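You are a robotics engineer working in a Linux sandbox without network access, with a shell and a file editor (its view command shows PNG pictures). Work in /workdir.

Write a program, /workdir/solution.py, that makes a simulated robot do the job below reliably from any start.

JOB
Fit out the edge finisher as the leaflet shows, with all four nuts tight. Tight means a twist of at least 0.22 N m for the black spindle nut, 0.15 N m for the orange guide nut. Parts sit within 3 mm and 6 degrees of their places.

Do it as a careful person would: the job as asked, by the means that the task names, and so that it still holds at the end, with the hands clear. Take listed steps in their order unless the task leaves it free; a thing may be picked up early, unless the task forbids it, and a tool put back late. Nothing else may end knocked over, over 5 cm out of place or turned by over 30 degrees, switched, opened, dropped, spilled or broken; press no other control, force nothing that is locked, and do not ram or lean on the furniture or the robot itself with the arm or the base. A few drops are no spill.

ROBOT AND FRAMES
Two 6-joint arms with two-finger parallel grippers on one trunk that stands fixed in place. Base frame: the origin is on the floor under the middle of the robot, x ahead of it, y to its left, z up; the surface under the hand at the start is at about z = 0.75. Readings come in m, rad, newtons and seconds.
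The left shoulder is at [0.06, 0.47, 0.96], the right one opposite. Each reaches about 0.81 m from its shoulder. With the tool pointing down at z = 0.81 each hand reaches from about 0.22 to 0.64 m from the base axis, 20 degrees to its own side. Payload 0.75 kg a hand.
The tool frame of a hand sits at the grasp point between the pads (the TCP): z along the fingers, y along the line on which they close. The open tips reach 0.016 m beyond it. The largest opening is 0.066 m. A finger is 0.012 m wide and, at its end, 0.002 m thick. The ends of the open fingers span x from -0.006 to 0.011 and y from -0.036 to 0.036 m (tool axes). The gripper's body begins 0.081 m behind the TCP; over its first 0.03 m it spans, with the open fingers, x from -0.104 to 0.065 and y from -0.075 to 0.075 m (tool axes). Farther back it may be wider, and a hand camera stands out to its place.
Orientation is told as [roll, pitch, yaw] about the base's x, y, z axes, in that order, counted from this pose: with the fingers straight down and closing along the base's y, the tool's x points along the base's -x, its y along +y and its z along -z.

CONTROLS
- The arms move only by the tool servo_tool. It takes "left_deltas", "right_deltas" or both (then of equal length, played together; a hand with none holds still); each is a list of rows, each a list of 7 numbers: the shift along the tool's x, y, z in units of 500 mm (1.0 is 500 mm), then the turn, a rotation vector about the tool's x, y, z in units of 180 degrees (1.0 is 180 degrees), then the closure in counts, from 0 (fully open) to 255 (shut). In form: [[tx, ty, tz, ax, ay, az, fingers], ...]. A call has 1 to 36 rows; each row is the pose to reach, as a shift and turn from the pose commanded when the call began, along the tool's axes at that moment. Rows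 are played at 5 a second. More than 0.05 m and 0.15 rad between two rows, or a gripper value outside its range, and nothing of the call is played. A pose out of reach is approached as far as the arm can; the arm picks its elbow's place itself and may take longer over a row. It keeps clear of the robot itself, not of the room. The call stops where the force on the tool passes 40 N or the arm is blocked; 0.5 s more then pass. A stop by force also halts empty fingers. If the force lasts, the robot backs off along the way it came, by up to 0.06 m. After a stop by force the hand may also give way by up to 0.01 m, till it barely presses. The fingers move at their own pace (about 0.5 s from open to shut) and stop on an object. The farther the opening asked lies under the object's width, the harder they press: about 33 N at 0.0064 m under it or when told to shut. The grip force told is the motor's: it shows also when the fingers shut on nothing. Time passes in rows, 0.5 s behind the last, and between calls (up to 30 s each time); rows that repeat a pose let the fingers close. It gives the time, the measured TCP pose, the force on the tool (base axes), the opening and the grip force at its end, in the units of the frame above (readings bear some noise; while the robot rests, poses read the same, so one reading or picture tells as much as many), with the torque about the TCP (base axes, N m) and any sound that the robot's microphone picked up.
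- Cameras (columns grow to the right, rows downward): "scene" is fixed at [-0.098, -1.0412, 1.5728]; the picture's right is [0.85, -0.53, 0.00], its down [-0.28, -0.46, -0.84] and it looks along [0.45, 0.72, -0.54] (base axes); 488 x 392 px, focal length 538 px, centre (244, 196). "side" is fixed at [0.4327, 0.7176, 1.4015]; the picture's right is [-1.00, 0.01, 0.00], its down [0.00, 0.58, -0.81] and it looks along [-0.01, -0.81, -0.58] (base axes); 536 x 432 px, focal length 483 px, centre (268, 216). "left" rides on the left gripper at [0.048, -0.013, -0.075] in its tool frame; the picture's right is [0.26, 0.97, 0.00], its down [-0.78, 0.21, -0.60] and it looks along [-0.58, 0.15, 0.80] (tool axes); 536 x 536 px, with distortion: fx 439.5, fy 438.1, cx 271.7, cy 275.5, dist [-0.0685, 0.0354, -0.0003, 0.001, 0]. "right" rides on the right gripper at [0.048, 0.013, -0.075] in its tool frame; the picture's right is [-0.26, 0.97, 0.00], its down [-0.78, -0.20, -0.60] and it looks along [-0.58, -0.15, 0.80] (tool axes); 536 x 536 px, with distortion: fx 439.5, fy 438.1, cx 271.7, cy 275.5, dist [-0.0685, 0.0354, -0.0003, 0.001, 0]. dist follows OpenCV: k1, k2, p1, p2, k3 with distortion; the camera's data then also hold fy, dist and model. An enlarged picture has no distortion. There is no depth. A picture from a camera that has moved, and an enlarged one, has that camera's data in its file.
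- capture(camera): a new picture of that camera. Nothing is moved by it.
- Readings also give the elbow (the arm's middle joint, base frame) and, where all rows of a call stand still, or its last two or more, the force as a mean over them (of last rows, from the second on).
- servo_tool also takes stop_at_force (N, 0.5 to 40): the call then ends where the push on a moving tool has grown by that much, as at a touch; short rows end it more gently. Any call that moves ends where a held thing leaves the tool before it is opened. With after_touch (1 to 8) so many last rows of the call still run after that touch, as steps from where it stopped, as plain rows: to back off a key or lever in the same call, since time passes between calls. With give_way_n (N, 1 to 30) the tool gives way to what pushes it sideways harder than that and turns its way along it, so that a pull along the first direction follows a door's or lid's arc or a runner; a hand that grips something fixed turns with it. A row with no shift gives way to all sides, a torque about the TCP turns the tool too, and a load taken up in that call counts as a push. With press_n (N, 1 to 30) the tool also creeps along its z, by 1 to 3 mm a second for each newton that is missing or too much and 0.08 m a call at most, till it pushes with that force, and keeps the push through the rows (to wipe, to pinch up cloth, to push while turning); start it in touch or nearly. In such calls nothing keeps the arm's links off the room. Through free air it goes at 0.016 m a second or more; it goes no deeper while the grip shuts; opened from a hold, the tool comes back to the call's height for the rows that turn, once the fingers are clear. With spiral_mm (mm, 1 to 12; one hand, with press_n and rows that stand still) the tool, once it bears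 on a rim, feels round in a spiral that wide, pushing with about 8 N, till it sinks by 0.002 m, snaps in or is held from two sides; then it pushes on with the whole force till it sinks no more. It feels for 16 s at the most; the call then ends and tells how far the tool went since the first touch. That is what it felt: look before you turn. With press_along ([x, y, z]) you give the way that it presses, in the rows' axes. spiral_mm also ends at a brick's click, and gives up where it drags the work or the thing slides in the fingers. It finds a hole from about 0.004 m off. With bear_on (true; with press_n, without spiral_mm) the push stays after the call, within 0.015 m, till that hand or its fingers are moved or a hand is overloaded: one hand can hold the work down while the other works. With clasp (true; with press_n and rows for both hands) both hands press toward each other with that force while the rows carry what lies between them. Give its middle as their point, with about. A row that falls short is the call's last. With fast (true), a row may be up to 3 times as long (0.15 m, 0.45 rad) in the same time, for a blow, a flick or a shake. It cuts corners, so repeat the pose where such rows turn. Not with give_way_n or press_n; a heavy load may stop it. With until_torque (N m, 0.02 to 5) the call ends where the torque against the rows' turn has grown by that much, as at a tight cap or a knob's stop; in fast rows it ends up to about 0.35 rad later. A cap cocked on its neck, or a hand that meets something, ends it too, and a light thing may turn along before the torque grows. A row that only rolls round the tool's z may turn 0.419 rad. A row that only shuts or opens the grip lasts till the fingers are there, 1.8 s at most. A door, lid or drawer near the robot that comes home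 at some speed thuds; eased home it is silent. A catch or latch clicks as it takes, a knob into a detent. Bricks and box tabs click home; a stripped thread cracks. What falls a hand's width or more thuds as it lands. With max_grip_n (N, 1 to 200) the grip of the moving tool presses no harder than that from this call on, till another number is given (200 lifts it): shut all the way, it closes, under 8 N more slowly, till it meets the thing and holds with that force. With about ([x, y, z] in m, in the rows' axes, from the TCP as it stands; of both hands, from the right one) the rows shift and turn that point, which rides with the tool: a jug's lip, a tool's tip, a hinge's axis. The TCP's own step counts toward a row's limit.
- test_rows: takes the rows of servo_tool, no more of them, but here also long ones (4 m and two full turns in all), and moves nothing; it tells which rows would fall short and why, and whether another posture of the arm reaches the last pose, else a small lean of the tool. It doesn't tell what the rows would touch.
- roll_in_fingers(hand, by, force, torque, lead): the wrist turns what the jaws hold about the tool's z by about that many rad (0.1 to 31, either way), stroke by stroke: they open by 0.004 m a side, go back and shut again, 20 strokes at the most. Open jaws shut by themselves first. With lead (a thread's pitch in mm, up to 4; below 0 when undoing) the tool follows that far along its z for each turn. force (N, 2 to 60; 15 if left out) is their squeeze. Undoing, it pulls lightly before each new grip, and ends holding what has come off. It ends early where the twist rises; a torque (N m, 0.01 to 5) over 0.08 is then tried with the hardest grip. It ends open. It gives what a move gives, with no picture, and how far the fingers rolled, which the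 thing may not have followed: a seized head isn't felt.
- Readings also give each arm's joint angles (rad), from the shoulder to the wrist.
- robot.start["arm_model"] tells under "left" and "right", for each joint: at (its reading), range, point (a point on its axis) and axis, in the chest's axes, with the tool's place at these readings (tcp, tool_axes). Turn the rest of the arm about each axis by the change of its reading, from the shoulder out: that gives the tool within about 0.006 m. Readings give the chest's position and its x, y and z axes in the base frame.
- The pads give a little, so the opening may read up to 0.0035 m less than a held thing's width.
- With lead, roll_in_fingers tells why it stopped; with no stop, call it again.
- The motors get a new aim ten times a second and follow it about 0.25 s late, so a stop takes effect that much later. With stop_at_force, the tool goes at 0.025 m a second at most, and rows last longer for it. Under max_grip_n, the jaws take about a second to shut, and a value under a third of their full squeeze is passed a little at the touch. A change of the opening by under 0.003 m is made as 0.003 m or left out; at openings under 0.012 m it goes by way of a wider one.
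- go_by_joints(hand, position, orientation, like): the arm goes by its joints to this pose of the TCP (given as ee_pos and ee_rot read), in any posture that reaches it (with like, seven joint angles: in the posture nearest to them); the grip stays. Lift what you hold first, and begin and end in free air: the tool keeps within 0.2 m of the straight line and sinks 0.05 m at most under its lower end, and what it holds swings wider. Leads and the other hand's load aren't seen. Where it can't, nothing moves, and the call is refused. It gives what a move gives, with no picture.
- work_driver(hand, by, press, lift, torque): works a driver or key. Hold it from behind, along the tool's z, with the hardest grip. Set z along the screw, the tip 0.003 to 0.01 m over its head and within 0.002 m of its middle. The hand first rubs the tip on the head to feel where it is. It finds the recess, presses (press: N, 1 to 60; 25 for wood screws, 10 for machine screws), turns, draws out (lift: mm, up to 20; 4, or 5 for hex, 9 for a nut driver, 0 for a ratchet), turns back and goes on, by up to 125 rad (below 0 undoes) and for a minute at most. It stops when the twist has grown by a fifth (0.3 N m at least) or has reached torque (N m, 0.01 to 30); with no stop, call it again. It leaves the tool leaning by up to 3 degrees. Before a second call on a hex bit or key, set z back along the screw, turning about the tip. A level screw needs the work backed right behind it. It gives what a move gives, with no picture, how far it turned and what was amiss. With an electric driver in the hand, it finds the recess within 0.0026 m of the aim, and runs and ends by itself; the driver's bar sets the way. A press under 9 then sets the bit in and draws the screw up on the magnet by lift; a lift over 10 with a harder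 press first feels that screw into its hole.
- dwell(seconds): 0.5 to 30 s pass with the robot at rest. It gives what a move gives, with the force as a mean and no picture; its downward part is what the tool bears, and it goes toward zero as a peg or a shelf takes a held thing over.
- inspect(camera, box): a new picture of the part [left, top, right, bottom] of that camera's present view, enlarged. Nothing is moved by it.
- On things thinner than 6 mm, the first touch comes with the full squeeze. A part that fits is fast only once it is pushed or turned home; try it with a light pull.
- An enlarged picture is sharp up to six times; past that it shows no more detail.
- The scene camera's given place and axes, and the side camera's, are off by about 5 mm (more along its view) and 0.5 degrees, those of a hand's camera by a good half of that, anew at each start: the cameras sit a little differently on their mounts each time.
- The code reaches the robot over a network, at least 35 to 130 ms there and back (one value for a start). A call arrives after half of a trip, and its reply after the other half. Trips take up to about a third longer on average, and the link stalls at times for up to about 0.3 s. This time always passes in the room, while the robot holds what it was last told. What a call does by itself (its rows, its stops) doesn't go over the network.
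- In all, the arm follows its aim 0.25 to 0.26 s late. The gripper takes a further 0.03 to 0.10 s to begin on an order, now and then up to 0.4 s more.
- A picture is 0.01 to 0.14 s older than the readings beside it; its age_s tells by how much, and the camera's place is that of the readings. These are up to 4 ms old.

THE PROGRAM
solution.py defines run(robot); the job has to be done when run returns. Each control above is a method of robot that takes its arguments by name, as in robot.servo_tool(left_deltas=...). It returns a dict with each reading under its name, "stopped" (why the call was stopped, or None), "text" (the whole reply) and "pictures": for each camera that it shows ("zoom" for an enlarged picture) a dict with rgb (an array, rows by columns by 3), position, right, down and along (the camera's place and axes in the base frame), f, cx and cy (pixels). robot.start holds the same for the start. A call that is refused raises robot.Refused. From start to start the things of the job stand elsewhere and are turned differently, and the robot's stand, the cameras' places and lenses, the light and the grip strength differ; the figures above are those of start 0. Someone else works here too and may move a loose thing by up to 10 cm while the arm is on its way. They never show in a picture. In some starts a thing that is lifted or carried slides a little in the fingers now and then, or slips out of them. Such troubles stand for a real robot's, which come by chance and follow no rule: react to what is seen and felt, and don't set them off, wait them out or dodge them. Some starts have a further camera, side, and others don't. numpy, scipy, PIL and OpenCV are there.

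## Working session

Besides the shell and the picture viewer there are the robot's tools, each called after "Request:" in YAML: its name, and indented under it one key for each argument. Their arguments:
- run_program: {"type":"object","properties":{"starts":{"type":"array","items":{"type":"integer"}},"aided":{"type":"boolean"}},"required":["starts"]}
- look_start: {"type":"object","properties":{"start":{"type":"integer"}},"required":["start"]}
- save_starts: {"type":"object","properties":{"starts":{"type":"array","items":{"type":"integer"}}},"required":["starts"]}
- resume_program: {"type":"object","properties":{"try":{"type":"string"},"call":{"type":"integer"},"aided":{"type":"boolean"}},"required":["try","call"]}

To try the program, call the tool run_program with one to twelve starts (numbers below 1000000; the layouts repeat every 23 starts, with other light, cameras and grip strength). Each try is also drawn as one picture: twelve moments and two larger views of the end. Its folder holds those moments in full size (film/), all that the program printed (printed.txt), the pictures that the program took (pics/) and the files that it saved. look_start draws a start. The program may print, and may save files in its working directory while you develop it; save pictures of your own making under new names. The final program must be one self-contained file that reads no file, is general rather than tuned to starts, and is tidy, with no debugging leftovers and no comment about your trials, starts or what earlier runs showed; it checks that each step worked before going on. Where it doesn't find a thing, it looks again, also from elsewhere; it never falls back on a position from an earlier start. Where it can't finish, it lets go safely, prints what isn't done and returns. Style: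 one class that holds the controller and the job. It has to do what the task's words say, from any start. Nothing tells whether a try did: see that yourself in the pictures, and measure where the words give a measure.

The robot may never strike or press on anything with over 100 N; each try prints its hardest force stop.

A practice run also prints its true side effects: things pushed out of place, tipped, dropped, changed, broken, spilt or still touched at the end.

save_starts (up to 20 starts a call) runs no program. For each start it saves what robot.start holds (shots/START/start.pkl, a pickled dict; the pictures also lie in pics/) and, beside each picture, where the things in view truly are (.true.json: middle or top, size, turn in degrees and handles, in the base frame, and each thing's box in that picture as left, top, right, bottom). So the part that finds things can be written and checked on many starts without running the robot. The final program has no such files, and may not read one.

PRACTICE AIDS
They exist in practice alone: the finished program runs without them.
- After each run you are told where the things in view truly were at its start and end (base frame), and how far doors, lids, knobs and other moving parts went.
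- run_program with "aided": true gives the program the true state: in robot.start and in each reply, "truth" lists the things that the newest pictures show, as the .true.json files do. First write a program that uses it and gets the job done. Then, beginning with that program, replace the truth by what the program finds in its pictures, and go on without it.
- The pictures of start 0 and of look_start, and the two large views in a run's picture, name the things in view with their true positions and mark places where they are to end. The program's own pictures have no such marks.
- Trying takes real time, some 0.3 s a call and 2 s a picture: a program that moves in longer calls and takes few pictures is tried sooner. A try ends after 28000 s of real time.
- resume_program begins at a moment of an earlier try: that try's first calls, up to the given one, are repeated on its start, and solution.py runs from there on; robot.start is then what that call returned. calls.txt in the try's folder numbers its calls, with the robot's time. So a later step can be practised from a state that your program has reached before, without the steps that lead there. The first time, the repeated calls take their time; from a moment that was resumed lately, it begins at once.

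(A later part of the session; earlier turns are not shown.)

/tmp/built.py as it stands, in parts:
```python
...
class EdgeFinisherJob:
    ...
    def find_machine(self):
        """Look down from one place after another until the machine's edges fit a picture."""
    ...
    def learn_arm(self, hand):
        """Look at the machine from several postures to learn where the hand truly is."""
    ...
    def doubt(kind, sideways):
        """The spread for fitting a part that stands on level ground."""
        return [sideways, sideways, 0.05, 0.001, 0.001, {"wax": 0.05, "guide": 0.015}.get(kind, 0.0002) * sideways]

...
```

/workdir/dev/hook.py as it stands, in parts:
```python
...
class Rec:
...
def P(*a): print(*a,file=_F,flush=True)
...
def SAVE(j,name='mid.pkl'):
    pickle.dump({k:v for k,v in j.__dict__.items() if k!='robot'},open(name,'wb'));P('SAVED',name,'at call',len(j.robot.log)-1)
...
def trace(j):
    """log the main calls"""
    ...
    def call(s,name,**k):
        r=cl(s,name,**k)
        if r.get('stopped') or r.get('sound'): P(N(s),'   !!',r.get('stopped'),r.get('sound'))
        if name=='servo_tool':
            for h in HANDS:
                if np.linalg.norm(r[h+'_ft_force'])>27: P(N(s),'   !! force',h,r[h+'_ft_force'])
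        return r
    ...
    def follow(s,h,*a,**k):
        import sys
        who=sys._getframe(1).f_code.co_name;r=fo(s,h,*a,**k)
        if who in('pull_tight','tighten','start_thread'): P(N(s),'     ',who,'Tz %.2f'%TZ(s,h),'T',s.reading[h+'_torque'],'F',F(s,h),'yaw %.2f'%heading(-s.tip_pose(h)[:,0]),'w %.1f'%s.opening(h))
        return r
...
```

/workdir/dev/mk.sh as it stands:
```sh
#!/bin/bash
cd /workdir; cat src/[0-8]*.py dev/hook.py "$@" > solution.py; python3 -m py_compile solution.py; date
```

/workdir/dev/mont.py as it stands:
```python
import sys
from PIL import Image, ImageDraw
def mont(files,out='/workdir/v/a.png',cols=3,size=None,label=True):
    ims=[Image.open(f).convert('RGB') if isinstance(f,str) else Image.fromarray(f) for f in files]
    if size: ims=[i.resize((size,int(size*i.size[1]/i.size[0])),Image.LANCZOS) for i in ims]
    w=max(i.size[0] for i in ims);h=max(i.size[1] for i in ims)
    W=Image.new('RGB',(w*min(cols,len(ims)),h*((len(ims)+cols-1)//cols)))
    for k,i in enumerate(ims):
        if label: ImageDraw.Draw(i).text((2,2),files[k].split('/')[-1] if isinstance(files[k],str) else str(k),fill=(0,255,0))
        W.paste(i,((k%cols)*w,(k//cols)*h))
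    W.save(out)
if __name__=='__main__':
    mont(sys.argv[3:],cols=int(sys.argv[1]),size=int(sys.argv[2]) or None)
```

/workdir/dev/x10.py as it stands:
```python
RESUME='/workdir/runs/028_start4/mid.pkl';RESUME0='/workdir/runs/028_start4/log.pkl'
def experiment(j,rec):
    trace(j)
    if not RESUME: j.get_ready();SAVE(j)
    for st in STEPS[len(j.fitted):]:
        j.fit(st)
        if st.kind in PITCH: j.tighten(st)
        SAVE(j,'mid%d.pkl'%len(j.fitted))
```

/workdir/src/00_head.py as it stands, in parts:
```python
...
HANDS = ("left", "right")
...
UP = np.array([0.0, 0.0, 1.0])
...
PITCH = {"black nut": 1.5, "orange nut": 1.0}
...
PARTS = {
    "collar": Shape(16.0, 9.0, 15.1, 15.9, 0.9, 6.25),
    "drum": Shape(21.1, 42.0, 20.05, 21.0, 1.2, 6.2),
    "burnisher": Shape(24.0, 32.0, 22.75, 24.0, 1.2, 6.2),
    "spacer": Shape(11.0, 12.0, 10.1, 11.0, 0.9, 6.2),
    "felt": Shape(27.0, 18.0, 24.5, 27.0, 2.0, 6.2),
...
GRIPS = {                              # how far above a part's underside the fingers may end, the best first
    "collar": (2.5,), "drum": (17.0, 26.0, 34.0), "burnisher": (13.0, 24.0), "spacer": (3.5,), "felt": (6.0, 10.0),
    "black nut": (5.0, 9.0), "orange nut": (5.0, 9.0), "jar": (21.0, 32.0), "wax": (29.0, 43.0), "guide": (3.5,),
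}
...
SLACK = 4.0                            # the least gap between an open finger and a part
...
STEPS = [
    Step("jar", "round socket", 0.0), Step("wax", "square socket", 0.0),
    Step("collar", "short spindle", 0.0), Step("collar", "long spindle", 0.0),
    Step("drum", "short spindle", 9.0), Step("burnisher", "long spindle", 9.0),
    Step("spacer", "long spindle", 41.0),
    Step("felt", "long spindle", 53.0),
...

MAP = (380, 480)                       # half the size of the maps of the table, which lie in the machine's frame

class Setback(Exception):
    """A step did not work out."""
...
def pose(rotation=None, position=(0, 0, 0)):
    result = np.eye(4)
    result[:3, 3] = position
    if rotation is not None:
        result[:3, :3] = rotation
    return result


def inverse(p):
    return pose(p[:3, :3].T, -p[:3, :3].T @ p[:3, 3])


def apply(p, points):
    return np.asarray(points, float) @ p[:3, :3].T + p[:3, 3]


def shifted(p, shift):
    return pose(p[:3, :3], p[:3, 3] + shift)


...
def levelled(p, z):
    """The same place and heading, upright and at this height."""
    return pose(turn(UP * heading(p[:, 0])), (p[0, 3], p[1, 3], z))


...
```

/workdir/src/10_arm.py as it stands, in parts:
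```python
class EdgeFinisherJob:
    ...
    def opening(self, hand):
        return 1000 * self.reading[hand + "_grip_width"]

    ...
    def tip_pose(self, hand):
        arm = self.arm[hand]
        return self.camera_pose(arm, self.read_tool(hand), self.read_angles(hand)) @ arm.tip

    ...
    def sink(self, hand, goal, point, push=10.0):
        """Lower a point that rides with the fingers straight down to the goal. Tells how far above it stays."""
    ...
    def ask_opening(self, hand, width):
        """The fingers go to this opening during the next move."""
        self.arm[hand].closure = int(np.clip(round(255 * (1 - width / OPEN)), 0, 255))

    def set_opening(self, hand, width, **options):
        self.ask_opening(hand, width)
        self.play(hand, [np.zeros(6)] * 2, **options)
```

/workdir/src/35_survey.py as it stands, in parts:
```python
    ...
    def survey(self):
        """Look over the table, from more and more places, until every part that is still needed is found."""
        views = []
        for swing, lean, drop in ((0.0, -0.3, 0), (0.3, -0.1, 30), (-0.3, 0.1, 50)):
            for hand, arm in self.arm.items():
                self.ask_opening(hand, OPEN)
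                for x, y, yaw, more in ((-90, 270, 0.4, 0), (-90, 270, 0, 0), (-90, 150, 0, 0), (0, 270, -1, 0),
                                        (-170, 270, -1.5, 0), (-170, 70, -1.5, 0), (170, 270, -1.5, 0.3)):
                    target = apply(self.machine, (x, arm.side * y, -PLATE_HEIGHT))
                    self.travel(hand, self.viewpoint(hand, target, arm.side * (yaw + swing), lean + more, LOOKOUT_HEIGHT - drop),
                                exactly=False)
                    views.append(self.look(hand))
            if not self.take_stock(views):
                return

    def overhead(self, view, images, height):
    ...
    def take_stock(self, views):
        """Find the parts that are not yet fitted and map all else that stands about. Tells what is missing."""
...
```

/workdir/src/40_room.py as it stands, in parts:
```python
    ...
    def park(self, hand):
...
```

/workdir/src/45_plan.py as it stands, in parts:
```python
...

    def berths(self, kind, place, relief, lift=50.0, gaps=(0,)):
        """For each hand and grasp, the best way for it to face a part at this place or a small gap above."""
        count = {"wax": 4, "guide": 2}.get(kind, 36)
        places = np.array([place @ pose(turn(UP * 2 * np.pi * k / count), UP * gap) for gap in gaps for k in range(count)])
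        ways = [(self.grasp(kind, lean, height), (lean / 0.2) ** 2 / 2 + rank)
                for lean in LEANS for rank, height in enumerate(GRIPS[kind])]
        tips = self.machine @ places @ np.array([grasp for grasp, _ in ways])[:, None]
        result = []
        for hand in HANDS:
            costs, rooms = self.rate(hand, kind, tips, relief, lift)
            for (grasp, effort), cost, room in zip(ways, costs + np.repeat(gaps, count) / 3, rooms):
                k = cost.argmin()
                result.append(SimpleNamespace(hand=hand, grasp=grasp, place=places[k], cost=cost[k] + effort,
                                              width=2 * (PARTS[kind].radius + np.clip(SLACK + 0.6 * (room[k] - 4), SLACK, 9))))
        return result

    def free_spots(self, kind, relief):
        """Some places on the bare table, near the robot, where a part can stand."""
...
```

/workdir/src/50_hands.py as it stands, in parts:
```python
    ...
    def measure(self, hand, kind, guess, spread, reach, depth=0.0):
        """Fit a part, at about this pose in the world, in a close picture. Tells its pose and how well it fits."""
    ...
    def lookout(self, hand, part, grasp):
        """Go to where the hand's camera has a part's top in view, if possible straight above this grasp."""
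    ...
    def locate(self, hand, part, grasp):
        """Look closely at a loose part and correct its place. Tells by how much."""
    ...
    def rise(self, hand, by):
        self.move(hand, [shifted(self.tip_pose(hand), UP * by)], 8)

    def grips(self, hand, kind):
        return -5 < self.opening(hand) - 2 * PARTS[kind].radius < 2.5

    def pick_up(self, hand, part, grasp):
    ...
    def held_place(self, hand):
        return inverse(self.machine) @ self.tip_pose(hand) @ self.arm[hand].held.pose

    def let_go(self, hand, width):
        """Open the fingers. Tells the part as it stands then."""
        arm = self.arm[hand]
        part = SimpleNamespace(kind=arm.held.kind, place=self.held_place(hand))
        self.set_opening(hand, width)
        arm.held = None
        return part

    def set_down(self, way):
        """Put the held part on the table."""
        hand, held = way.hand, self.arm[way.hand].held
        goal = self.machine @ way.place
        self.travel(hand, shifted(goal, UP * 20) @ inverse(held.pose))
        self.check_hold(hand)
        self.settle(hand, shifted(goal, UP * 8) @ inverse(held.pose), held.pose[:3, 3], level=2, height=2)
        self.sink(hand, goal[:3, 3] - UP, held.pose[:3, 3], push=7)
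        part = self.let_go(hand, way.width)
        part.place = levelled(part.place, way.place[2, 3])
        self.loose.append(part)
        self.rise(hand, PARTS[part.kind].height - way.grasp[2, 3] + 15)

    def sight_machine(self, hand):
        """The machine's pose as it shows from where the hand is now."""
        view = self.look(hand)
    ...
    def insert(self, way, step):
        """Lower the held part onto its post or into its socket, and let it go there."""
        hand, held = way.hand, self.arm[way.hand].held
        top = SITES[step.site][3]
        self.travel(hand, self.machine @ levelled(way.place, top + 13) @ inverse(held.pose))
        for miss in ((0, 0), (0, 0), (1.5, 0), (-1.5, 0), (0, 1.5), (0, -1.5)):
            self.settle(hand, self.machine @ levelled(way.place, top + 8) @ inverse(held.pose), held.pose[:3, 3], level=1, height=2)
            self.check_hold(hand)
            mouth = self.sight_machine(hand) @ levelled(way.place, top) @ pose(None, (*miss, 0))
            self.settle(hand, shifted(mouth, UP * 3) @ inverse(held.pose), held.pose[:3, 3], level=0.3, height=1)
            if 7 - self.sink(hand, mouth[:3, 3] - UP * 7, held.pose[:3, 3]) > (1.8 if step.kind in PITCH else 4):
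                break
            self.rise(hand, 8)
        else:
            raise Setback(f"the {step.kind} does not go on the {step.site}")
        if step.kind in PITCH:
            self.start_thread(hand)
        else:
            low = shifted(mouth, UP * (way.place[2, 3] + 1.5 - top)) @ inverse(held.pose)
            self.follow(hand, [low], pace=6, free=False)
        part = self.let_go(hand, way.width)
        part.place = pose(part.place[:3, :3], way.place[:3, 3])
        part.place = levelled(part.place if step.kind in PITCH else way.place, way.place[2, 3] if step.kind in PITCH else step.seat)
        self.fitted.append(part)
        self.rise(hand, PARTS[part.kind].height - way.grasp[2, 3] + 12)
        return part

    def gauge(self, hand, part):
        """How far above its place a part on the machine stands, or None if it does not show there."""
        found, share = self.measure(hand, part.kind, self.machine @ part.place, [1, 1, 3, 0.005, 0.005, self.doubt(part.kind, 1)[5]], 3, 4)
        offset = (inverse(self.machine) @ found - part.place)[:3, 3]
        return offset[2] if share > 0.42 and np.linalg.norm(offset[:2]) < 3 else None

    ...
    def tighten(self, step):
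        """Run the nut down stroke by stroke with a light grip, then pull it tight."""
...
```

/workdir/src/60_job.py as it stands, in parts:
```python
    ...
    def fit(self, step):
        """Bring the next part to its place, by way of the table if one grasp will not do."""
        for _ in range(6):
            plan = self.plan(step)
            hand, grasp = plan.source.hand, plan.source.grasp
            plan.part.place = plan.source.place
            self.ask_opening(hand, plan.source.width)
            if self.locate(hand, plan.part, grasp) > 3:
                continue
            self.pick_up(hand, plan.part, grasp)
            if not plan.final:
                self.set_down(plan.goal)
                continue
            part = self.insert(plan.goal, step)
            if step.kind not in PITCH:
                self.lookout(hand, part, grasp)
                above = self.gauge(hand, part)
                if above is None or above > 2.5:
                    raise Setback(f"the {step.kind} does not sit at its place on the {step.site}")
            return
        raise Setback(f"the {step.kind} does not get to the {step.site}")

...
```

View /workdir/v/a.png

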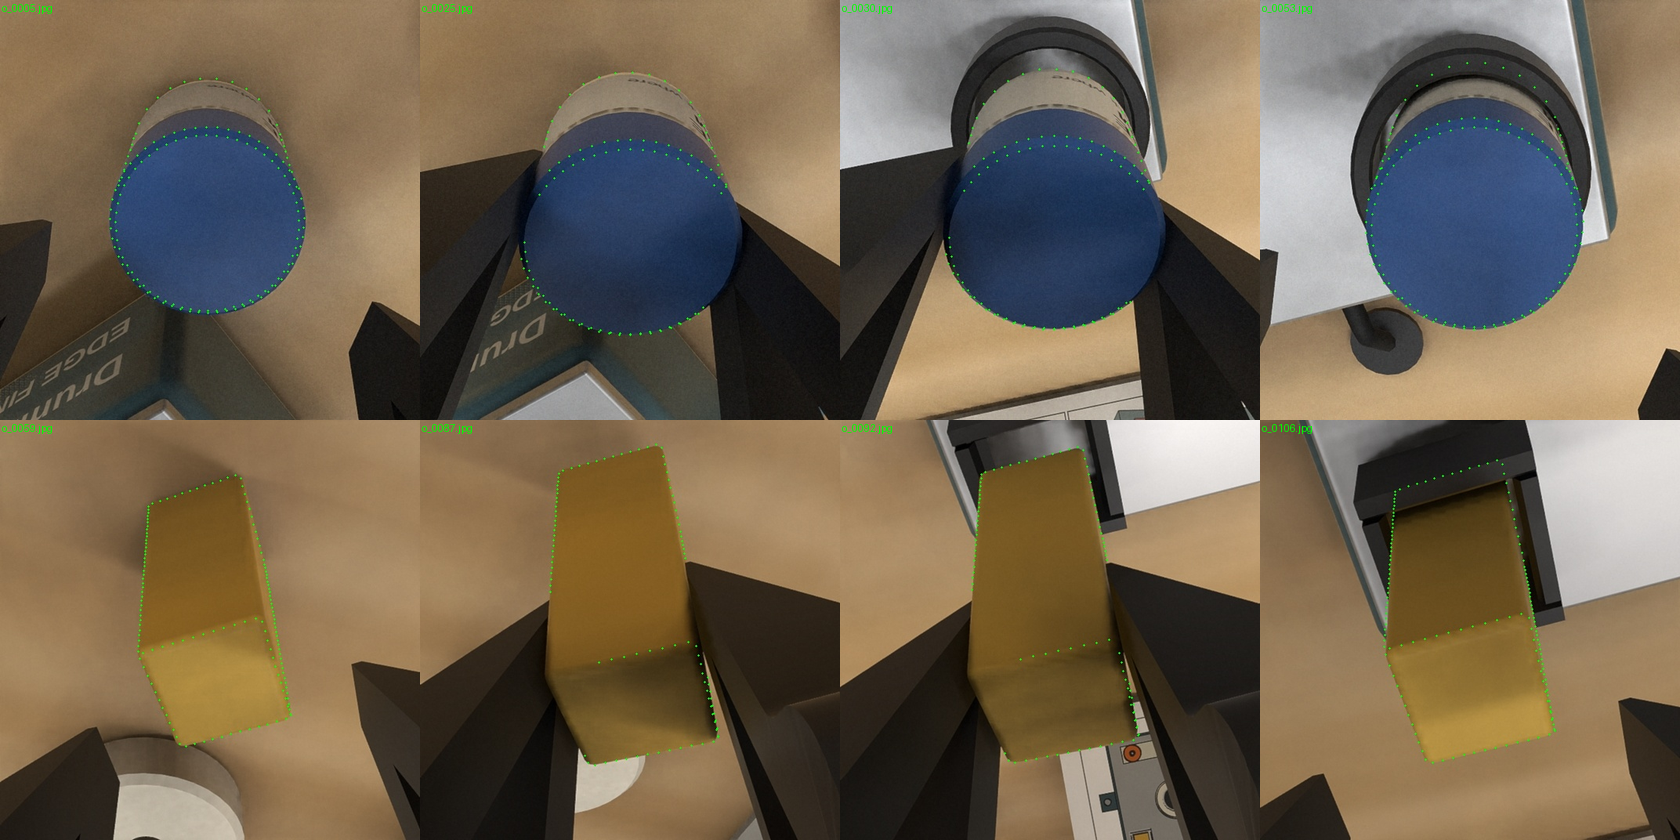

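```bash
cd /workdir && python3 - <<'E'
p='src/50_hands.py';s=open(p).read()
s=s.replace('''            low = shifted(mouth, UP * (way.place[2, 3] + 1.5 - top)) @ inverse(held.pose)
            self.follow(hand, [low], pace=6, free=False)
''','''            self.slide_down(hand, way.place[2, 3] + 1)
''')
s=s.replace('''    def gauge(self''','''    def slide_down(self, hand, height):
        """Lower the held part along the post or the socket that guides it."""
        place, point = self.held_place(hand), self.arm[hand].held.pose[:3, 3]
        if place[2, 3] > height + 12:
            self.follow(hand, [shifted(self.tip_pose(hand), UP * (height + 5 - place[2, 3]))], pace=6, free=False)
        self.sink(hand, apply(self.machine, (*self.held_place(hand)[:2, 3], height)), point, push=7)

    def gauge(self''')
open(p,'w').write(s)
p='src/60_job.py';s=open(p).read()
s=s.replace("above > 2.5","above > 4")
open(p,'w').write(s)
E
dev/mk.sh dev/x10.py
```

```text
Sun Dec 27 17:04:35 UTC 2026
```

Request:
resume_program:
  try: "028_start4"
  call: 93
  aided: true

```text
start 4: the program ran to its end; ended at 323 s after 159 calls; force stops 0; side effects: none; picture: runs/030_start4/film.png
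truly, at the start (base frame, m): steel collar middle [0.292, 0.232, 0.754], turned 123.0 degrees; sanding drum middle [0.537, 0.274, 0.771], turned -158.0 degrees; steel collar middle [0.222, 0.315, 0.754], turned -121.0 degrees; steel collar middle [0.339, -0.15, 0.754], turned -97.0 degrees; grooved burnisher middle [0.336, 0.019, 0.766], turned 171.0 degrees; brass spacer middle [0.415, -0.317, 0.756], turned -12.0 degrees; felt buff middle [0.698, -0.209, 0.759], turned -83.0 degrees; steel collar middle [0.494, -0.183, 0.754], turned -91.0 degrees; strap guide middle [0.256, -0.13, 0.756], turned 92.0 degrees; beeswax stick middle [0.617, -0.217, 0.777], turned -55.0 degrees; little gum jar middle [0.344, 0.161, 0.77], turned 165.0 degrees; black spindle nut middle [0.327, 0.358, 0.758], turned 0.0 degrees; orange guide nut middle [0.355, 0.227, 0.758], turned -11.0 degrees; black spindle nut middle [0.336, -0.271, 0.758], turned 46.0 degrees; orange guide nut middle [0.309, -0.072, 0.758], turned 13.0 degrees; leaflet middle [0.736, 0.085, 0.883], turned -89.0 degrees
truly, at the end (base frame, m): steel collar middle [0.456, 0.06, 0.806], turned 122.0 degrees; sanding drum middle [0.537, 0.274, 0.771], turned -158.0 degrees; steel collar middle [0.222, 0.315, 0.754], turned -121.0 degrees; steel collar middle [0.345, -0.222, 0.754], turned -101.0 degrees; grooved burnisher middle [0.336, 0.019, 0.766], turned 171.0 degrees; felt buff middle [0.698, -0.209, 0.759], turned -83.0 degrees; steel collar middle [0.494, -0.183, 0.754], turned -91.0 degrees; strap guide middle [0.256, -0.13, 0.756], turned 92.0 degrees; beeswax stick middle [0.505, -0.096, 0.829], turned -90.0 degrees; little gum jar middle [0.502, 0.114, 0.822], turned -175.0 degrees; black spindle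 nut middle [0.327, 0.358, 0.758], turned 0.0 degrees; orange guide nut middle [0.355, 0.227, 0.758], turned -11.0 degrees; black spindle nut middle [0.336, -0.271, 0.758], turned 46.0 degrees; orange guide nut middle [0.309, -0.072, 0.758], turned 13.0 degrees; scrap tray middle [0.395, -0.433, 0.763], turned -90.0 degrees; care tray middle [0.396, 0.5, 0.764], turned -90.0 degrees
```

```bash
cd /workdir; cut -c1-200 runs/030_start4/o.txt | tail -n +22 | head -150
```

```text
#104    let go at [  59.9 -105.7    1.6] tilt [ 0.3 -0. ] F [6.0, 8.0, 11.0]
#109    gauge d [-1.1  0.4  2.6] [ 0.  -0.9  0.2] share 0.67 at [  59.  -105.6    2.6] tilt [-0.9 -0. ] w 37.8 ([0.505, -0.096, 0.829], -90.0, 0)
SAVED mid2.pkl at call 109
#109 PLAN collar short spindle left lean 0.10 z 2.8 from [-154.  222.] yaw -0.87 w 50 c 0.1 to [12. 50.  0.] yaw -0.87 c 0.1 
#115    locate d [0.2 0.4 0.6] [ 0.  -0.2  0.1] share 0.74 at [-153.2  222.2  -51.4] tilt [-0.1  0.1] w 51.5 ([0.292, 0.232, 0.754], 123.0, 0)
#124    sink left -0.7 in 5 F [-4.0, 3.0, 3.0] 
#130    check_hold d [-0.3  0.6  1.8] [0.  0.3 0. ] share 0.85 at [-153.8  222.7  -27.1] tilt [ 0.4 -0.5] w 30.6 ([0.292, 0.232, 0.778], 122.0, 0)
#135    check_hold d [-0.1  0.  -0.5] [ 0.2 -0.4 -0. ] share 0.81 at [12.1 50.1 79.9] tilt [-0.3 -0.1] w 30.6 ([0.457, 0.06, 0.886], 122.0, 0)
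#136    sight [-0.36 -0.04  0.03] [-0.01 -0.01 -0.01]
#141    sink left -1.4 in 3 F [11.0, -11.0, -1.0] [11.1 51.  65.6]
#148    sink left -0.1 in 6 F [4.0, -5.0, 2.0] [10.7 50.9  0.9]
#148    let go at [10.7 50.9  0.9] tilt [-0.6  0.5] F [4.0, -5.0, 2.0]
#153    gauge d [-1.5 -0.6  1.2] [-0.  0. -0.] share 0.65 at [10.8 50.7  1.2] tilt [ 0.1 -0. ] w 49.7 ([0.456, 0.06, 0.806], 122.0, 0)
SAVED mid3.pkl at call 153
#153 PLAN collar long spindle right lean 0.20 z 3.2 from [-106. -160.] yaw 0.87 w 50 c 0.5 to [ 12. -50.   5.] yaw 0.87 c 2.8 
#159    locate d [ 0.2  0.2 -0.2] [-0.1  0.  -0. ] share 0.00 at [-105.6 -159.3  -52.2] tilt [-0.   0.1] w 49.8 ([0.345, -0.222, 0.754], -101.0, 0)
Traceback (most recent call last):
  File "solution.py", line 1547, in run
    try: experiment(job,rec)
         ~~~~~~~~~~^^^^^^^^^
  File "solution.py", line 1634, in experiment
    j.fit(st)
    ~~~~~^^^^
  File "solution.py", line 1503, in fit
    if self.locate(hand, plan.part, grasp) > 3:
       ~~~~~~~~~~~^^^^^^^^^^^^^^^^^^^^^^^^
  File "solution.py", line 1308, in locate
    raise Setback(f"the {part.kind} is no longer where it was")
<run_path>.Setback: the collar is no longer where it was
```

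```bash
cd /workdir && cat > src/60_job.py <<'E'

    # ------------------------------------------------------------------------------------------- job

    def fit(self, step):
        """Bring the next part to its place, by way of the table if one grasp will not do."""
        for _ in range(6):
            plan = self.plan(step)
            hand, grasp = plan.source.hand, plan.source.grasp
            plan.part.place = plan.source.place
            self.ask_opening(hand, plan.source.width)
            if self.locate(hand, plan.part, grasp) > 3:
                continue
            self.pick_up(hand, plan.part, grasp)
            if plan.final:
                return self.insert(plan.goal, step)
            self.set_down(plan.goal)
        raise Setback(f"the {step.kind} does not get to the {step.site}")

    def check_seat(self, step):
        """See that the part fitted last sits where it belongs."""
        part = self.fitted[-1]
        self.lookout(part.way.hand, part, part.way.grasp)
        above = self.gauge(part.way.hand, part)
        if above is None or above > 4:
            raise Setback(f"the {step.kind} does not sit at its place on the {step.site}")

    def put_aside(self, hand):
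        """Set the held part down on a free spot of the table."""
        held, relief = self.arm[hand].held, self.relief()
        ways = [way for spot in self.free_spots(held.kind, relief)
                for way in self.berths(held.kind, spot, relief, grasps=[(inverse(held.pose), 0)]) if way.hand == hand]
        if not any(np.isfinite(way.cost) for way in ways):
            raise Setback(f"there is no room to set the {held.kind} down")
        self.set_down(min(ways, key=lambda way: way.cost))

    def clear_hands(self):
        """Empty both hands and take them out of the way."""
        for hand, arm in self.arm.items():
            if arm.held and not self.grips(hand, arm.held.kind):
                arm.held = None
            if arm.held:
                self.put_aside(hand)
            elif self.reading[hand + "_grasp_force"] > 3:
                self.set_opening(hand, self.opening(hand) + 2 * SLACK)
        for hand, arm in self.arm.items():
            if not arm.parked:
                self.park(hand)

    def recover(self, index):
        """After a setback, look anew where the parts are, also the one that was thought to be fitted."""
        self.clear_hands()
        doubtful = self.fitted[index:]
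        del self.fitted[index:]
        if STEPS[index].kind in self.survey():
            self.fitted += doubtful

    def do_step(self, index):
        step = STEPS[index]
        for attempt in range(ATTEMPTS):
            try:
                if attempt:
                    self.recover(index)
                if len(self.fitted) == index:
                    self.fit(step)
                return self.tighten(step) if step.kind in PITCH else self.check_seat(step)
            except Setback as setback:
                print(f"Setback: {setback}.")
        raise Setback(f"the {step.kind} could not be fitted to the {step.site}")

    def get_ready(self):
        for hand in HANDS:
            self.park(hand)
        self.find_machine()
        for hand in HANDS:
            self.learn_arm(hand)
        self.survey()
E
python3 - <<'E'
p='src/00_head.py';s=open(p).read()
s=s.replace("MAP = (380","ATTEMPTS = 5                           # at each step\nMAP = (380")
open(p,'w').write(s)
p='src/35_survey.py';s=open(p).read()
s=s.replace('''            if not self.take_stock(views):
                return
''','''            missing = self.take_stock(views)
            if not missing:
                break
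        return missing
''').replace('until every part that is still needed is found."""','until every part that is still needed is found. Tells what is not."""')
open(p,'w').write(s)
p='src/45_plan.py';s=open(p).read()
s=s.replace("lift=50.0, gaps=(0,)):","lift=50.0, gaps=(0,), grasps=None):")
s=s.replace('''        ways = [(self.grasp(kind, lean, height), (lean / 0.2) ** 2 / 2 + rank)
                for lean in LEANS for rank, height in enumerate(GRIPS[kind])]
        tips = self.machine @ places @ np.array([grasp for grasp, _ in ways])[:, None]''','''        grasps = grasps or [(self.grasp(kind, lean, height), (lean / 0.2) ** 2 / 2 + rank)
                            for lean in LEANS for rank, height in enumerate(GRIPS[kind])]
        tips = self.machine @ places @ np.array([grasp for grasp, _ in grasps])[:, None]''').replace("in zip(ways, costs","in zip(grasps, costs")
open(p,'w').write(s)
p='src/50_hands.py';s=open(p).read()
s=s.replace('''        part = self.let_go(hand, way.width)
        part.place = pose(part.place[:3, :3], way.place[:3, 3])
        part.place = levelled(part.place if step.kind in PITCH else way.place, way.place[2, 3] if step.kind in PITCH else step.seat)
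        self.fitted.append(part)
        self.rise(hand, PARTS[part.kind].height - way.grasp[2, 3] + 12)
        return part
''','''        self.let_go(hand, way.width)
        height = way.place[2, 3] if step.kind in PITCH else step.seat
        self.fitted.append(SimpleNamespace(kind=step.kind, place=levelled(way.place, height), way=way))
        self.rise(hand, PARTS[step.kind].height - way.grasp[2, 3] + 12)
''')
open(p,'w').write(s)
E
cat > dev/x10.py <<'E'
RESUME='/workdir/runs/028_start4/mid.pkl';RESUME0='/workdir/runs/028_start4/log.pkl'
_print=print
def print(*a,**k): _print(*a,**(k or dict(file=_F,flush=True)))
def experiment(j,rec):
    trace(j)
    if not RESUME: j.get_ready();SAVE(j)
    for i in range(len(j.fitted),len(STEPS)):
        j.do_step(i)
        SAVE(j,'mid%d.pkl'%len(j.fitted))
E
sed -i 's/ATTEMPTS = 5 /ATTEMPTS = 3 /' src/00_head.py; dev/mk.sh dev/x10.py
```

```text
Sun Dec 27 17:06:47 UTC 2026
```

Request:
resume_program:
  try: "028_start4"
  call: 93
  aided: true

```text
start 4: the program ran to its end; ended at 592 s after 319 calls; force stops 0; side effects: none; picture: runs/031_start4/film.png
truly, at the start (base frame, m): steel collar middle [0.292, 0.232, 0.754], turned 123.0 degrees; sanding drum middle [0.537, 0.274, 0.771], turned -158.0 degrees; steel collar middle [0.222, 0.315, 0.754], turned -121.0 degrees; steel collar middle [0.339, -0.15, 0.754], turned -97.0 degrees; grooved burnisher middle [0.336, 0.019, 0.766], turned 171.0 degrees; brass spacer middle [0.415, -0.317, 0.756], turned -12.0 degrees; felt buff middle [0.698, -0.209, 0.759], turned -83.0 degrees; steel collar middle [0.494, -0.183, 0.754], turned -91.0 degrees; strap guide middle [0.256, -0.13, 0.756], turned 92.0 degrees; beeswax stick middle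 [0.617, -0.217, 0.777], turned -55.0 degrees; little gum jar middle [0.344, 0.161, 0.77], turned 165.0 degrees; black spindle nut middle [0.327, 0.358, 0.758], turned 0.0 degrees; orange guide nut middle [0.355, 0.227, 0.758], turned -11.0 degrees; black spindle nut middle [0.336, -0.271, 0.758], turned 46.0 degrees; orange guide nut middle [0.309, -0.072, 0.758], turned 13.0 degrees; leaflet middle [0.736, 0.085, 0.883], turned -89.0 degrees
truly, at the end (base frame, m): steel collar middle [0.457, 0.059, 0.806], turned 121.0 degrees; sanding drum middle [0.537, 0.274, 0.771], turned -158.0 degrees; steel collar middle [0.222, 0.315, 0.754], turned -121.0 degrees; steel collar middle [0.457, -0.04, 0.806], turned -90.0 degrees; grooved burnisher middle [0.336, 0.019, 0.766], turned 171.0 degrees; brass spacer middle [0.415, -0.317, 0.756], turned -12.0 degrees; felt buff middle [0.698, -0.209, 0.759], turned -83.0 degrees; steel collar middle [0.494, -0.183, 0.754], turned -91.0 degrees; strap guide middle [0.256, -0.13, 0.756], turned 92.0 degrees; beeswax stick middle [0.505, -0.097, 0.829], turned -90.0 degrees; little gum jar middle [0.503, 0.112, 0.822], turned -175.0 degrees; black spindle nut middle [0.327, 0.358, 0.758], turned 0.0 degrees; orange guide nut middle [0.355, 0.227, 0.758], turned -11.0 degrees; black spindle nut middle [0.336, -0.271, 0.758], turned 46.0 degrees; orange guide nut middle [0.309, -0.072, 0.758], turned 13.0 degrees; leaflet middle [0.736, 0.085, 0.883], turned -89.0 degrees
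```

```bash
cd /workdir; cut -c1-170 runs/031_start4/o.txt | tail -n +38 | head -130
```

```text
Setback: the collar is no longer where it was.
#179 STOCK missing [] weakest [('burnisher', 2.2), ('felt', 2.43), ('drum', 2.53)]
#179 PLAN collar long spindle right lean 0.20 z 3.2 from [-100. -232.] yaw 0.70 w 50 c 0.5 to [ 12. -50.   5.] yaw 0.87 c 2.8 
#183    locate d [0.  0.5 0.1] [-0.1 -0.1 -0. ] share 0.70 at [-100.1 -231.8  -51.9] tilt [-0.2 -0. ] w 49.8 ([0.345, -0.222, 0.754], -101.0, 0)
#195    sink left -1.0 in 7 F [2.0, 1.0, 2.0] 
#200    check_hold d [0.5 0.5 1.3] [-0.2 -0.1 -0. ] share 0.82 at [-101.6 -231.7  -29.5] tilt [0.3 0.2] w 30.4 ([0.344, -0.222, 0.776], -101.0, 0)
#205    check_hold d [ 0.1 -0.2 -0.4] [-0.1  0.2 -0. ] share 0.81 at [ 12.6 -50.3 100.9] tilt [0.1 0.6] w 30.4 ([0.458, -0.04, 0.907], -91.0, 0)
#206    sight [-0.05 -0.04  0.18] [-0.01 -0.01 -0.02]
#218    settle [1.1 0.8 1.7] in 12
#222    sink left -1.4 in 4 F [8.0, 8.0, 1.0] [ 11.3 -51.1  85.8]
#236    sink left -1.5 in 13 F [6.0, 4.0, 2.0] [ 11.  -50.4   4.5]
#236    let go at [ 11.  -50.4   4.5] tilt [-0.7 -0.4] F [6.0, 4.0, 2.0]
#241    gauge d [-0.7  0.3  0.7] [ 0.1  0.1 -0. ] share 0.68 at [ 11.5 -50.3   0.7] tilt [0.1 0. ] w 44.5 ([0.457, -0.04, 0.806], -90.0, 0)
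SAVED mid4.pkl at call 241
#241 PLAN drum short spindle left lean 0.10 z 17.3 from [ 91. 264.] yaw -0.35 w 60 c 0.1 to [12. 50.  9.] yaw -0.87 c 0.1 
#247    locate d [0.1 0.3 0.1] [ 0.1 -0.1  0. ] share 0.37 at [ 91.2 264.1 -51.9] tilt [-0.1 -0.1] w 60.1 ([0.537, 0.274, 0.771], -158.0, 0)
Setback: the drum is no longer where it was.
#278 STOCK missing [] weakest [('burnisher', 2.19), ('felt', 2.4), ('drum', 2.53)]
#278 PLAN drum short spindle left lean 0.10 z 17.3 from [ 91. 264.] yaw -0.35 w 60 c 0.1 to [12. 50.  9.] yaw -0.87 c 0.1 
#283    locate d [-0.2  0.3  0.3] [ 0.1 -0.1  0.1] share 0.37 at [ 91.1 264.1 -51.7] tilt [-0.1 -0.1] w 60.1 ([0.537, 0.274, 0.771], -158.0, 0)
Setback: the drum is no longer where it was.
#314 STOCK missing [] weakest [('burnisher', 2.19), ('felt', 2.38), ('drum', 2.51)]
#314 PLAN drum short spindle left lean 0.10 z 17.3 from [ 91. 264.] yaw -0.35 w 60 c 0.1 to [12. 50.  9.] yaw -0.87 c 0.1 
#319    locate d [-0.6 -0.3  0.5] [0.  0.1 0. ] share 0.40 at [ 90.5 263.8 -51.5] tilt [ 0.1 -0.1] w 60.1 ([0.537, 0.274, 0.771], -158.0, 0)
Setback: the drum is no longer where it was.
Traceback (most recent call last):
  File "solution.py", line 1592, in run
    try: experiment(job,rec)
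         ~~~~~~~~~~^^^^^^^^^
  File "solution.py", line 1681, in experiment
    j.do_step(i)
    ~~~~~~~~~^^^
  File "solution.py", line 1561, in do_step
    raise Setback(f"the {step.kind} could not be fitted to the {step.site}")
<run_path>.Setback: the drum could not be fitted to the short spindle
```

```bash
cd /workdir && python3 - <<'E'
import sys,pickle,glob;sys.path.insert(0,'dev')
from mont import mont
import numpy as np
f=sorted(glob.glob('runs/031_start4/o_*.jpg'))
m=pickle.load(open('runs/031_start4/m_0247.pkl','rb'))
mont([f[-3],(255*(m[0]['rgb']/255.)**.6).astype('u1'),'runs/031_start4/o_0241.jpg'],cols=3,size=536)
print(m[0]['rgb'].shape,m[0]['f'])
E
```

```text
(536, 536, 3) 702.5
```

View /workdir/v/a.png

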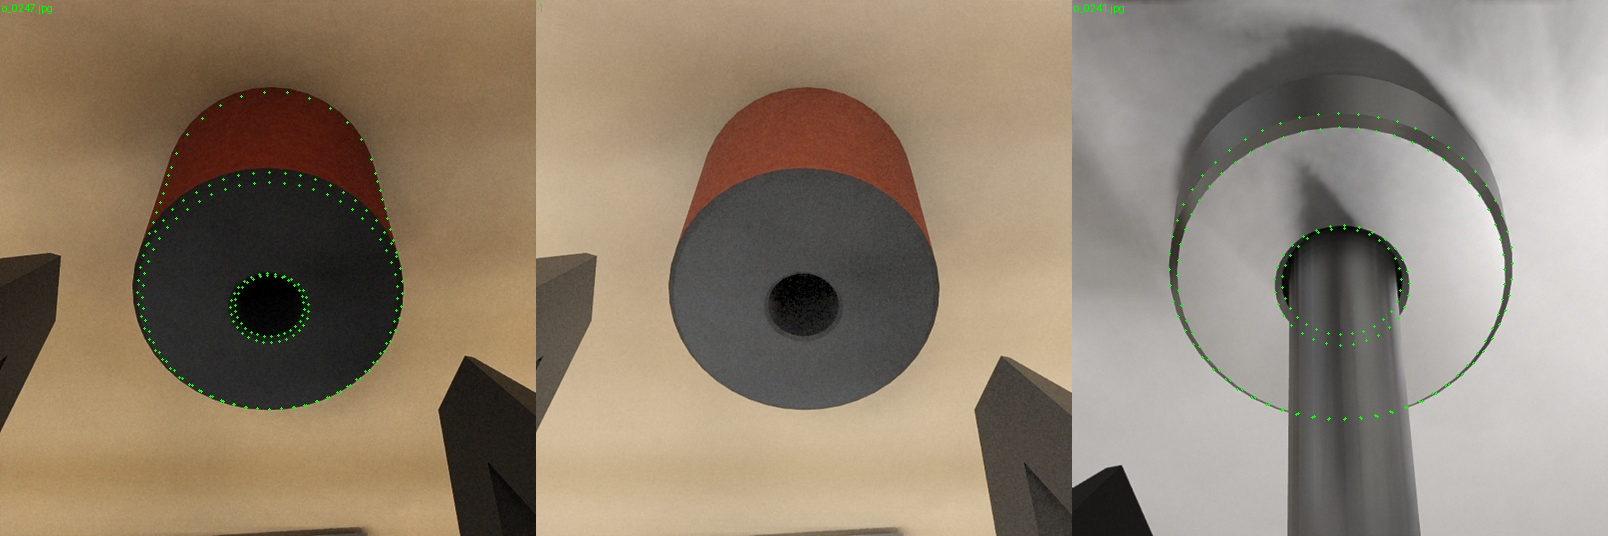

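```bash
cd /workdir && cat > dev/x11.py <<'E'
def experiment(j,rec):
    trace(j);j.get_ready();SAVE(j)
    pickle.dump((j.loose,j.clutter),open('stock.pkl','wb'))
    seen=set()
    for part in sorted(j.loose,key=lambda p:p.place[1,3]):
        if part.kind in seen: continue
        ways=sorted(j.berths(part.kind,part.place,j.relief(part)),key=lambda w:w.cost)
        w=ways[0]
        if not np.isfinite(w.cost): continue
        seen.add(part.kind);part.place=w.place;j.ask_opening(w.hand,66)
        try:
            j.lookout(w.hand,part,w.grasp)
            f,s=j.measure(w.hand,part.kind,j.machine@part.place,j.doubt(part.kind,4),7)
            if s<.25: continue
            j.rise(w.hand,45);j.call('dwell',seconds=.5)
            j.measure(w.hand,part.kind,f,j.doubt(part.kind,4),3)
        except Setback as e: P(e)
E
dev/mk.sh dev/x11.py
```

```text
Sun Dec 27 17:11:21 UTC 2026
```

Request:
run_program:
  starts: [1,3,9]
  aided: true

```text
start 1: the program ran to its end; ended at 250 s after 154 calls; force stops 0; side effects: none; picture: runs/032_start1/film.png
truly, at the start (base frame, m): steel collar middle [0.339, -0.002, 0.754], turned -149.0 degrees; sanding drum middle [0.455, 0.131, 0.771], turned -166.0 degrees; steel collar middle [0.569, 0.1, 0.754], turned -122.0 degrees; steel collar middle [0.242, -0.1, 0.754], turned 177.0 degrees; grooved burnisher middle [0.522, -0.35, 0.766], turned -177.0 degrees; brass spacer middle [0.537, -0.293, 0.756], turned 63.0 degrees; felt buff middle [0.564, -0.196, 0.759], turned 145.0 degrees; steel collar middle [0.313, -0.364, 0.754], turned 7.0 degrees; strap guide middle [0.323, -0.19, 0.756], turned 96.0 degrees; beeswax stick middle [0.587, -0.124, 0.777], turned -175.0 degrees; little gum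 jar middle [0.564, 0.033, 0.77], turned -61.0 degrees; black spindle nut middle [0.231, 0.026, 0.758], turned -8.0 degrees; orange guide nut middle [0.401, 0.245, 0.758], turned -111.0 degrees; black spindle nut middle [0.237, -0.221, 0.758], turned 135.0 degrees; orange guide nut middle [0.425, -0.298, 0.758], turned 9.0 degrees; scrap tray middle [0.395, -0.533, 0.763], turned -90.0 degrees
truly, at the end (base frame, m): steel collar middle [0.339, -0.002, 0.754], turned -149.0 degrees; sanding drum middle [0.455, 0.131, 0.771], turned -166.0 degrees; steel collar middle [0.569, 0.1, 0.754], turned -122.0 degrees; steel collar middle [0.242, -0.1, 0.754], turned 177.0 degrees; grooved burnisher middle [0.522, -0.35, 0.766], turned -177.0 degrees; brass spacer middle [0.537, -0.293, 0.756], turned 63.0 degrees; felt buff middle [0.564, -0.196, 0.759], turned 145.0 degrees; steel collar middle [0.313, -0.364, 0.754], turned 7.0 degrees; strap guide middle [0.323, -0.19, 0.756], turned 96.0 degrees; beeswax stick middle [0.587, -0.124, 0.777], turned -175.0 degrees; little gum jar middle [0.564, 0.033, 0.77], turned -61.0 degrees; black spindle nut middle [0.231, 0.026, 0.758], turned -8.0 degrees; orange guide nut middle [0.401, 0.245, 0.758], turned -111.0 degrees; black spindle nut middle [0.237, -0.221, 0.758], turned 135.0 degrees; orange guide nut middle [0.425, -0.298, 0.758], turned 9.0 degrees; care tray middle [0.396, 0.4, 0.764], turned -90.0 degrees

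start 3: the program ran to its end; ended at 255 s after 166 calls; force stops 0; side effects: none; picture: runs/032_start3/film.png
truly, at the start (base frame, m): steel collar middle [0.575, 0.232, 0.754], turned -45.0 degrees; sanding drum middle [0.337, 0.204, 0.771], turned -26.0 degrees; steel collar middle [0.406, 0.33, 0.754], turned -75.0 degrees; steel collar middle [0.32, 0.035, 0.754], turned -178.0 degrees; grooved burnisher middle [0.358, -0.047, 0.766], turned -60.0 degrees; brass spacer middle [0.234, -0.097, 0.756], turned 132.0 degrees; felt buff middle [0.444, -0.092, 0.759], turned 82.0 degrees; steel collar middle [0.518, -0.09, 0.754], turned 13.0 degrees; strap guide middle [0.227, 0.179, 0.756], turned 82.0 degrees; beeswax stick middle [0.563, 0.119, 0.777], turned -108.0 degrees; little gum jar middle [0.313, 0.357, 0.77], turned -151.0 degrees; black spindle nut middle [0.565, 0.402, 0.758], turned -9.0 degrees; orange guide nut middle [0.232, 0.343, 0.758], turned 13.0 degrees; black spindle nut middle [0.294, -0.169, 0.758], turned 35.0 degrees; orange guide nut middle [0.601, -0.166, 0.758], turned -163.0 degrees; scrap tray middle [0.395, -0.333, 0.763], turned -90.0 degrees
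truly, at the end (base frame, m): steel collar middle [0.575, 0.232, 0.754], turned -45.0 degrees; sanding drum middle [0.337, 0.204, 0.771], turned -26.0 degrees; steel collar middle [0.406, 0.33, 0.754], turned -75.0 degrees; steel collar middle [0.32, 0.035, 0.754], turned -178.0 degrees; grooved burnisher middle [0.358, -0.047, 0.766], turned -60.0 degrees; brass spacer middle [0.234, -0.097, 0.756], turned 132.0 degrees; felt buff middle [0.444, -0.092, 0.759], turned 82.0 degrees; steel collar middle [0.518, -0.09, 0.754], turned 13.0 degrees; strap guide middle [0.227, 0.179, 0.756], turned 82.0 degrees; beeswax stick middle [0.563, 0.119, 0.777], turned -108.0 degrees; little gum jar middle [0.313, 0.357, 0.77], turned -151.0 degrees; black spindle nut middle [0.565, 0.402, 0.758], turned -9.0 degrees; orange guide nut middle [0.232, 0.343, 0.758], turned 13.0 degrees; black spindle nut middle [0.294, -0.169, 0.758], turned 35.0 degrees; orange guide nut middle [0.601, -0.166, 0.758], turned -163.0 degrees; care tray middle [0.396, 0.6, 0.764], turned -90.0 degrees

start 9: the program ran to its end; ended at 232 s after 151 calls; force stops 0; side effects: none; picture: runs/032_start9/film.png
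truly, at the start (base frame, m): steel collar middle [0.293, 0.194, 0.754], turned -12.0 degrees; sanding drum middle [0.497, 0.19, 0.771], turned -60.0 degrees; steel collar middle [0.444, 0.108, 0.754], turned -104.0 degrees; steel collar middle [0.59, -0.252, 0.754], turned -128.0 degrees; grooved burnisher middle [0.504, -0.343, 0.766], turned 162.0 degrees; brass spacer middle [0.653, -0.09, 0.756], turned 160.0 degrees; felt buff middle [0.35, -0.298, 0.759], turned 159.0 degrees; steel collar middle [0.302, -0.055, 0.754], turned -139.0 degrees; strap guide middle [0.38, 0.015, 0.756], turned 90.0 degrees; beeswax stick middle [0.277, -0.22, 0.777], turned 13.0 degrees; little gum jar middle [0.611, 0.194, 0.77], turned -133.0 degrees; black spindle nut middle [0.478, 0.283, 0.758], turned 22.0 degrees; orange guide nut middle [0.38, 0.165, 0.758], turned -47.0 degrees; black spindle nut middle [0.388, -0.185, 0.758], turned 17.0 degrees; orange guide nut middle [0.711, -0.296, 0.758], turned 25.0 degrees; care tray middle [0.446, 0.45, 0.764], turned -90.0 degrees
truly, at the end (base frame, m): steel collar middle [0.293, 0.194, 0.754], turned -12.0 degrees; sanding drum middle [0.497, 0.19, 0.771], turned -60.0 degrees; steel collar middle [0.444, 0.108, 0.754], turned -104.0 degrees; steel collar middle [0.59, -0.252, 0.754], turned -128.0 degrees; grooved burnisher middle [0.504, -0.343, 0.766], turned 162.0 degrees; brass spacer middle [0.653, -0.09, 0.756], turned 160.0 degrees; felt buff middle [0.35, -0.298, 0.759], turned 159.0 degrees; steel collar middle [0.302, -0.055, 0.754], turned -139.0 degrees; strap guide middle [0.38, 0.015, 0.756], turned 90.0 degrees; beeswax stick middle [0.277, -0.22, 0.777], turned 13.0 degrees; little gum jar middle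 [0.611, 0.194, 0.77], turned -133.0 degrees; black spindle nut middle [0.478, 0.283, 0.758], turned 22.0 degrees; orange guide nut middle [0.38, 0.165, 0.758], turned -47.0 degrees; black spindle nut middle [0.388, -0.185, 0.758], turned 17.0 degrees; orange guide nut middle [0.711, -0.296, 0.758], turned 25.0 degrees; leaflet middle [0.79, 0.024, 0.883], turned -87.0 degrees
```

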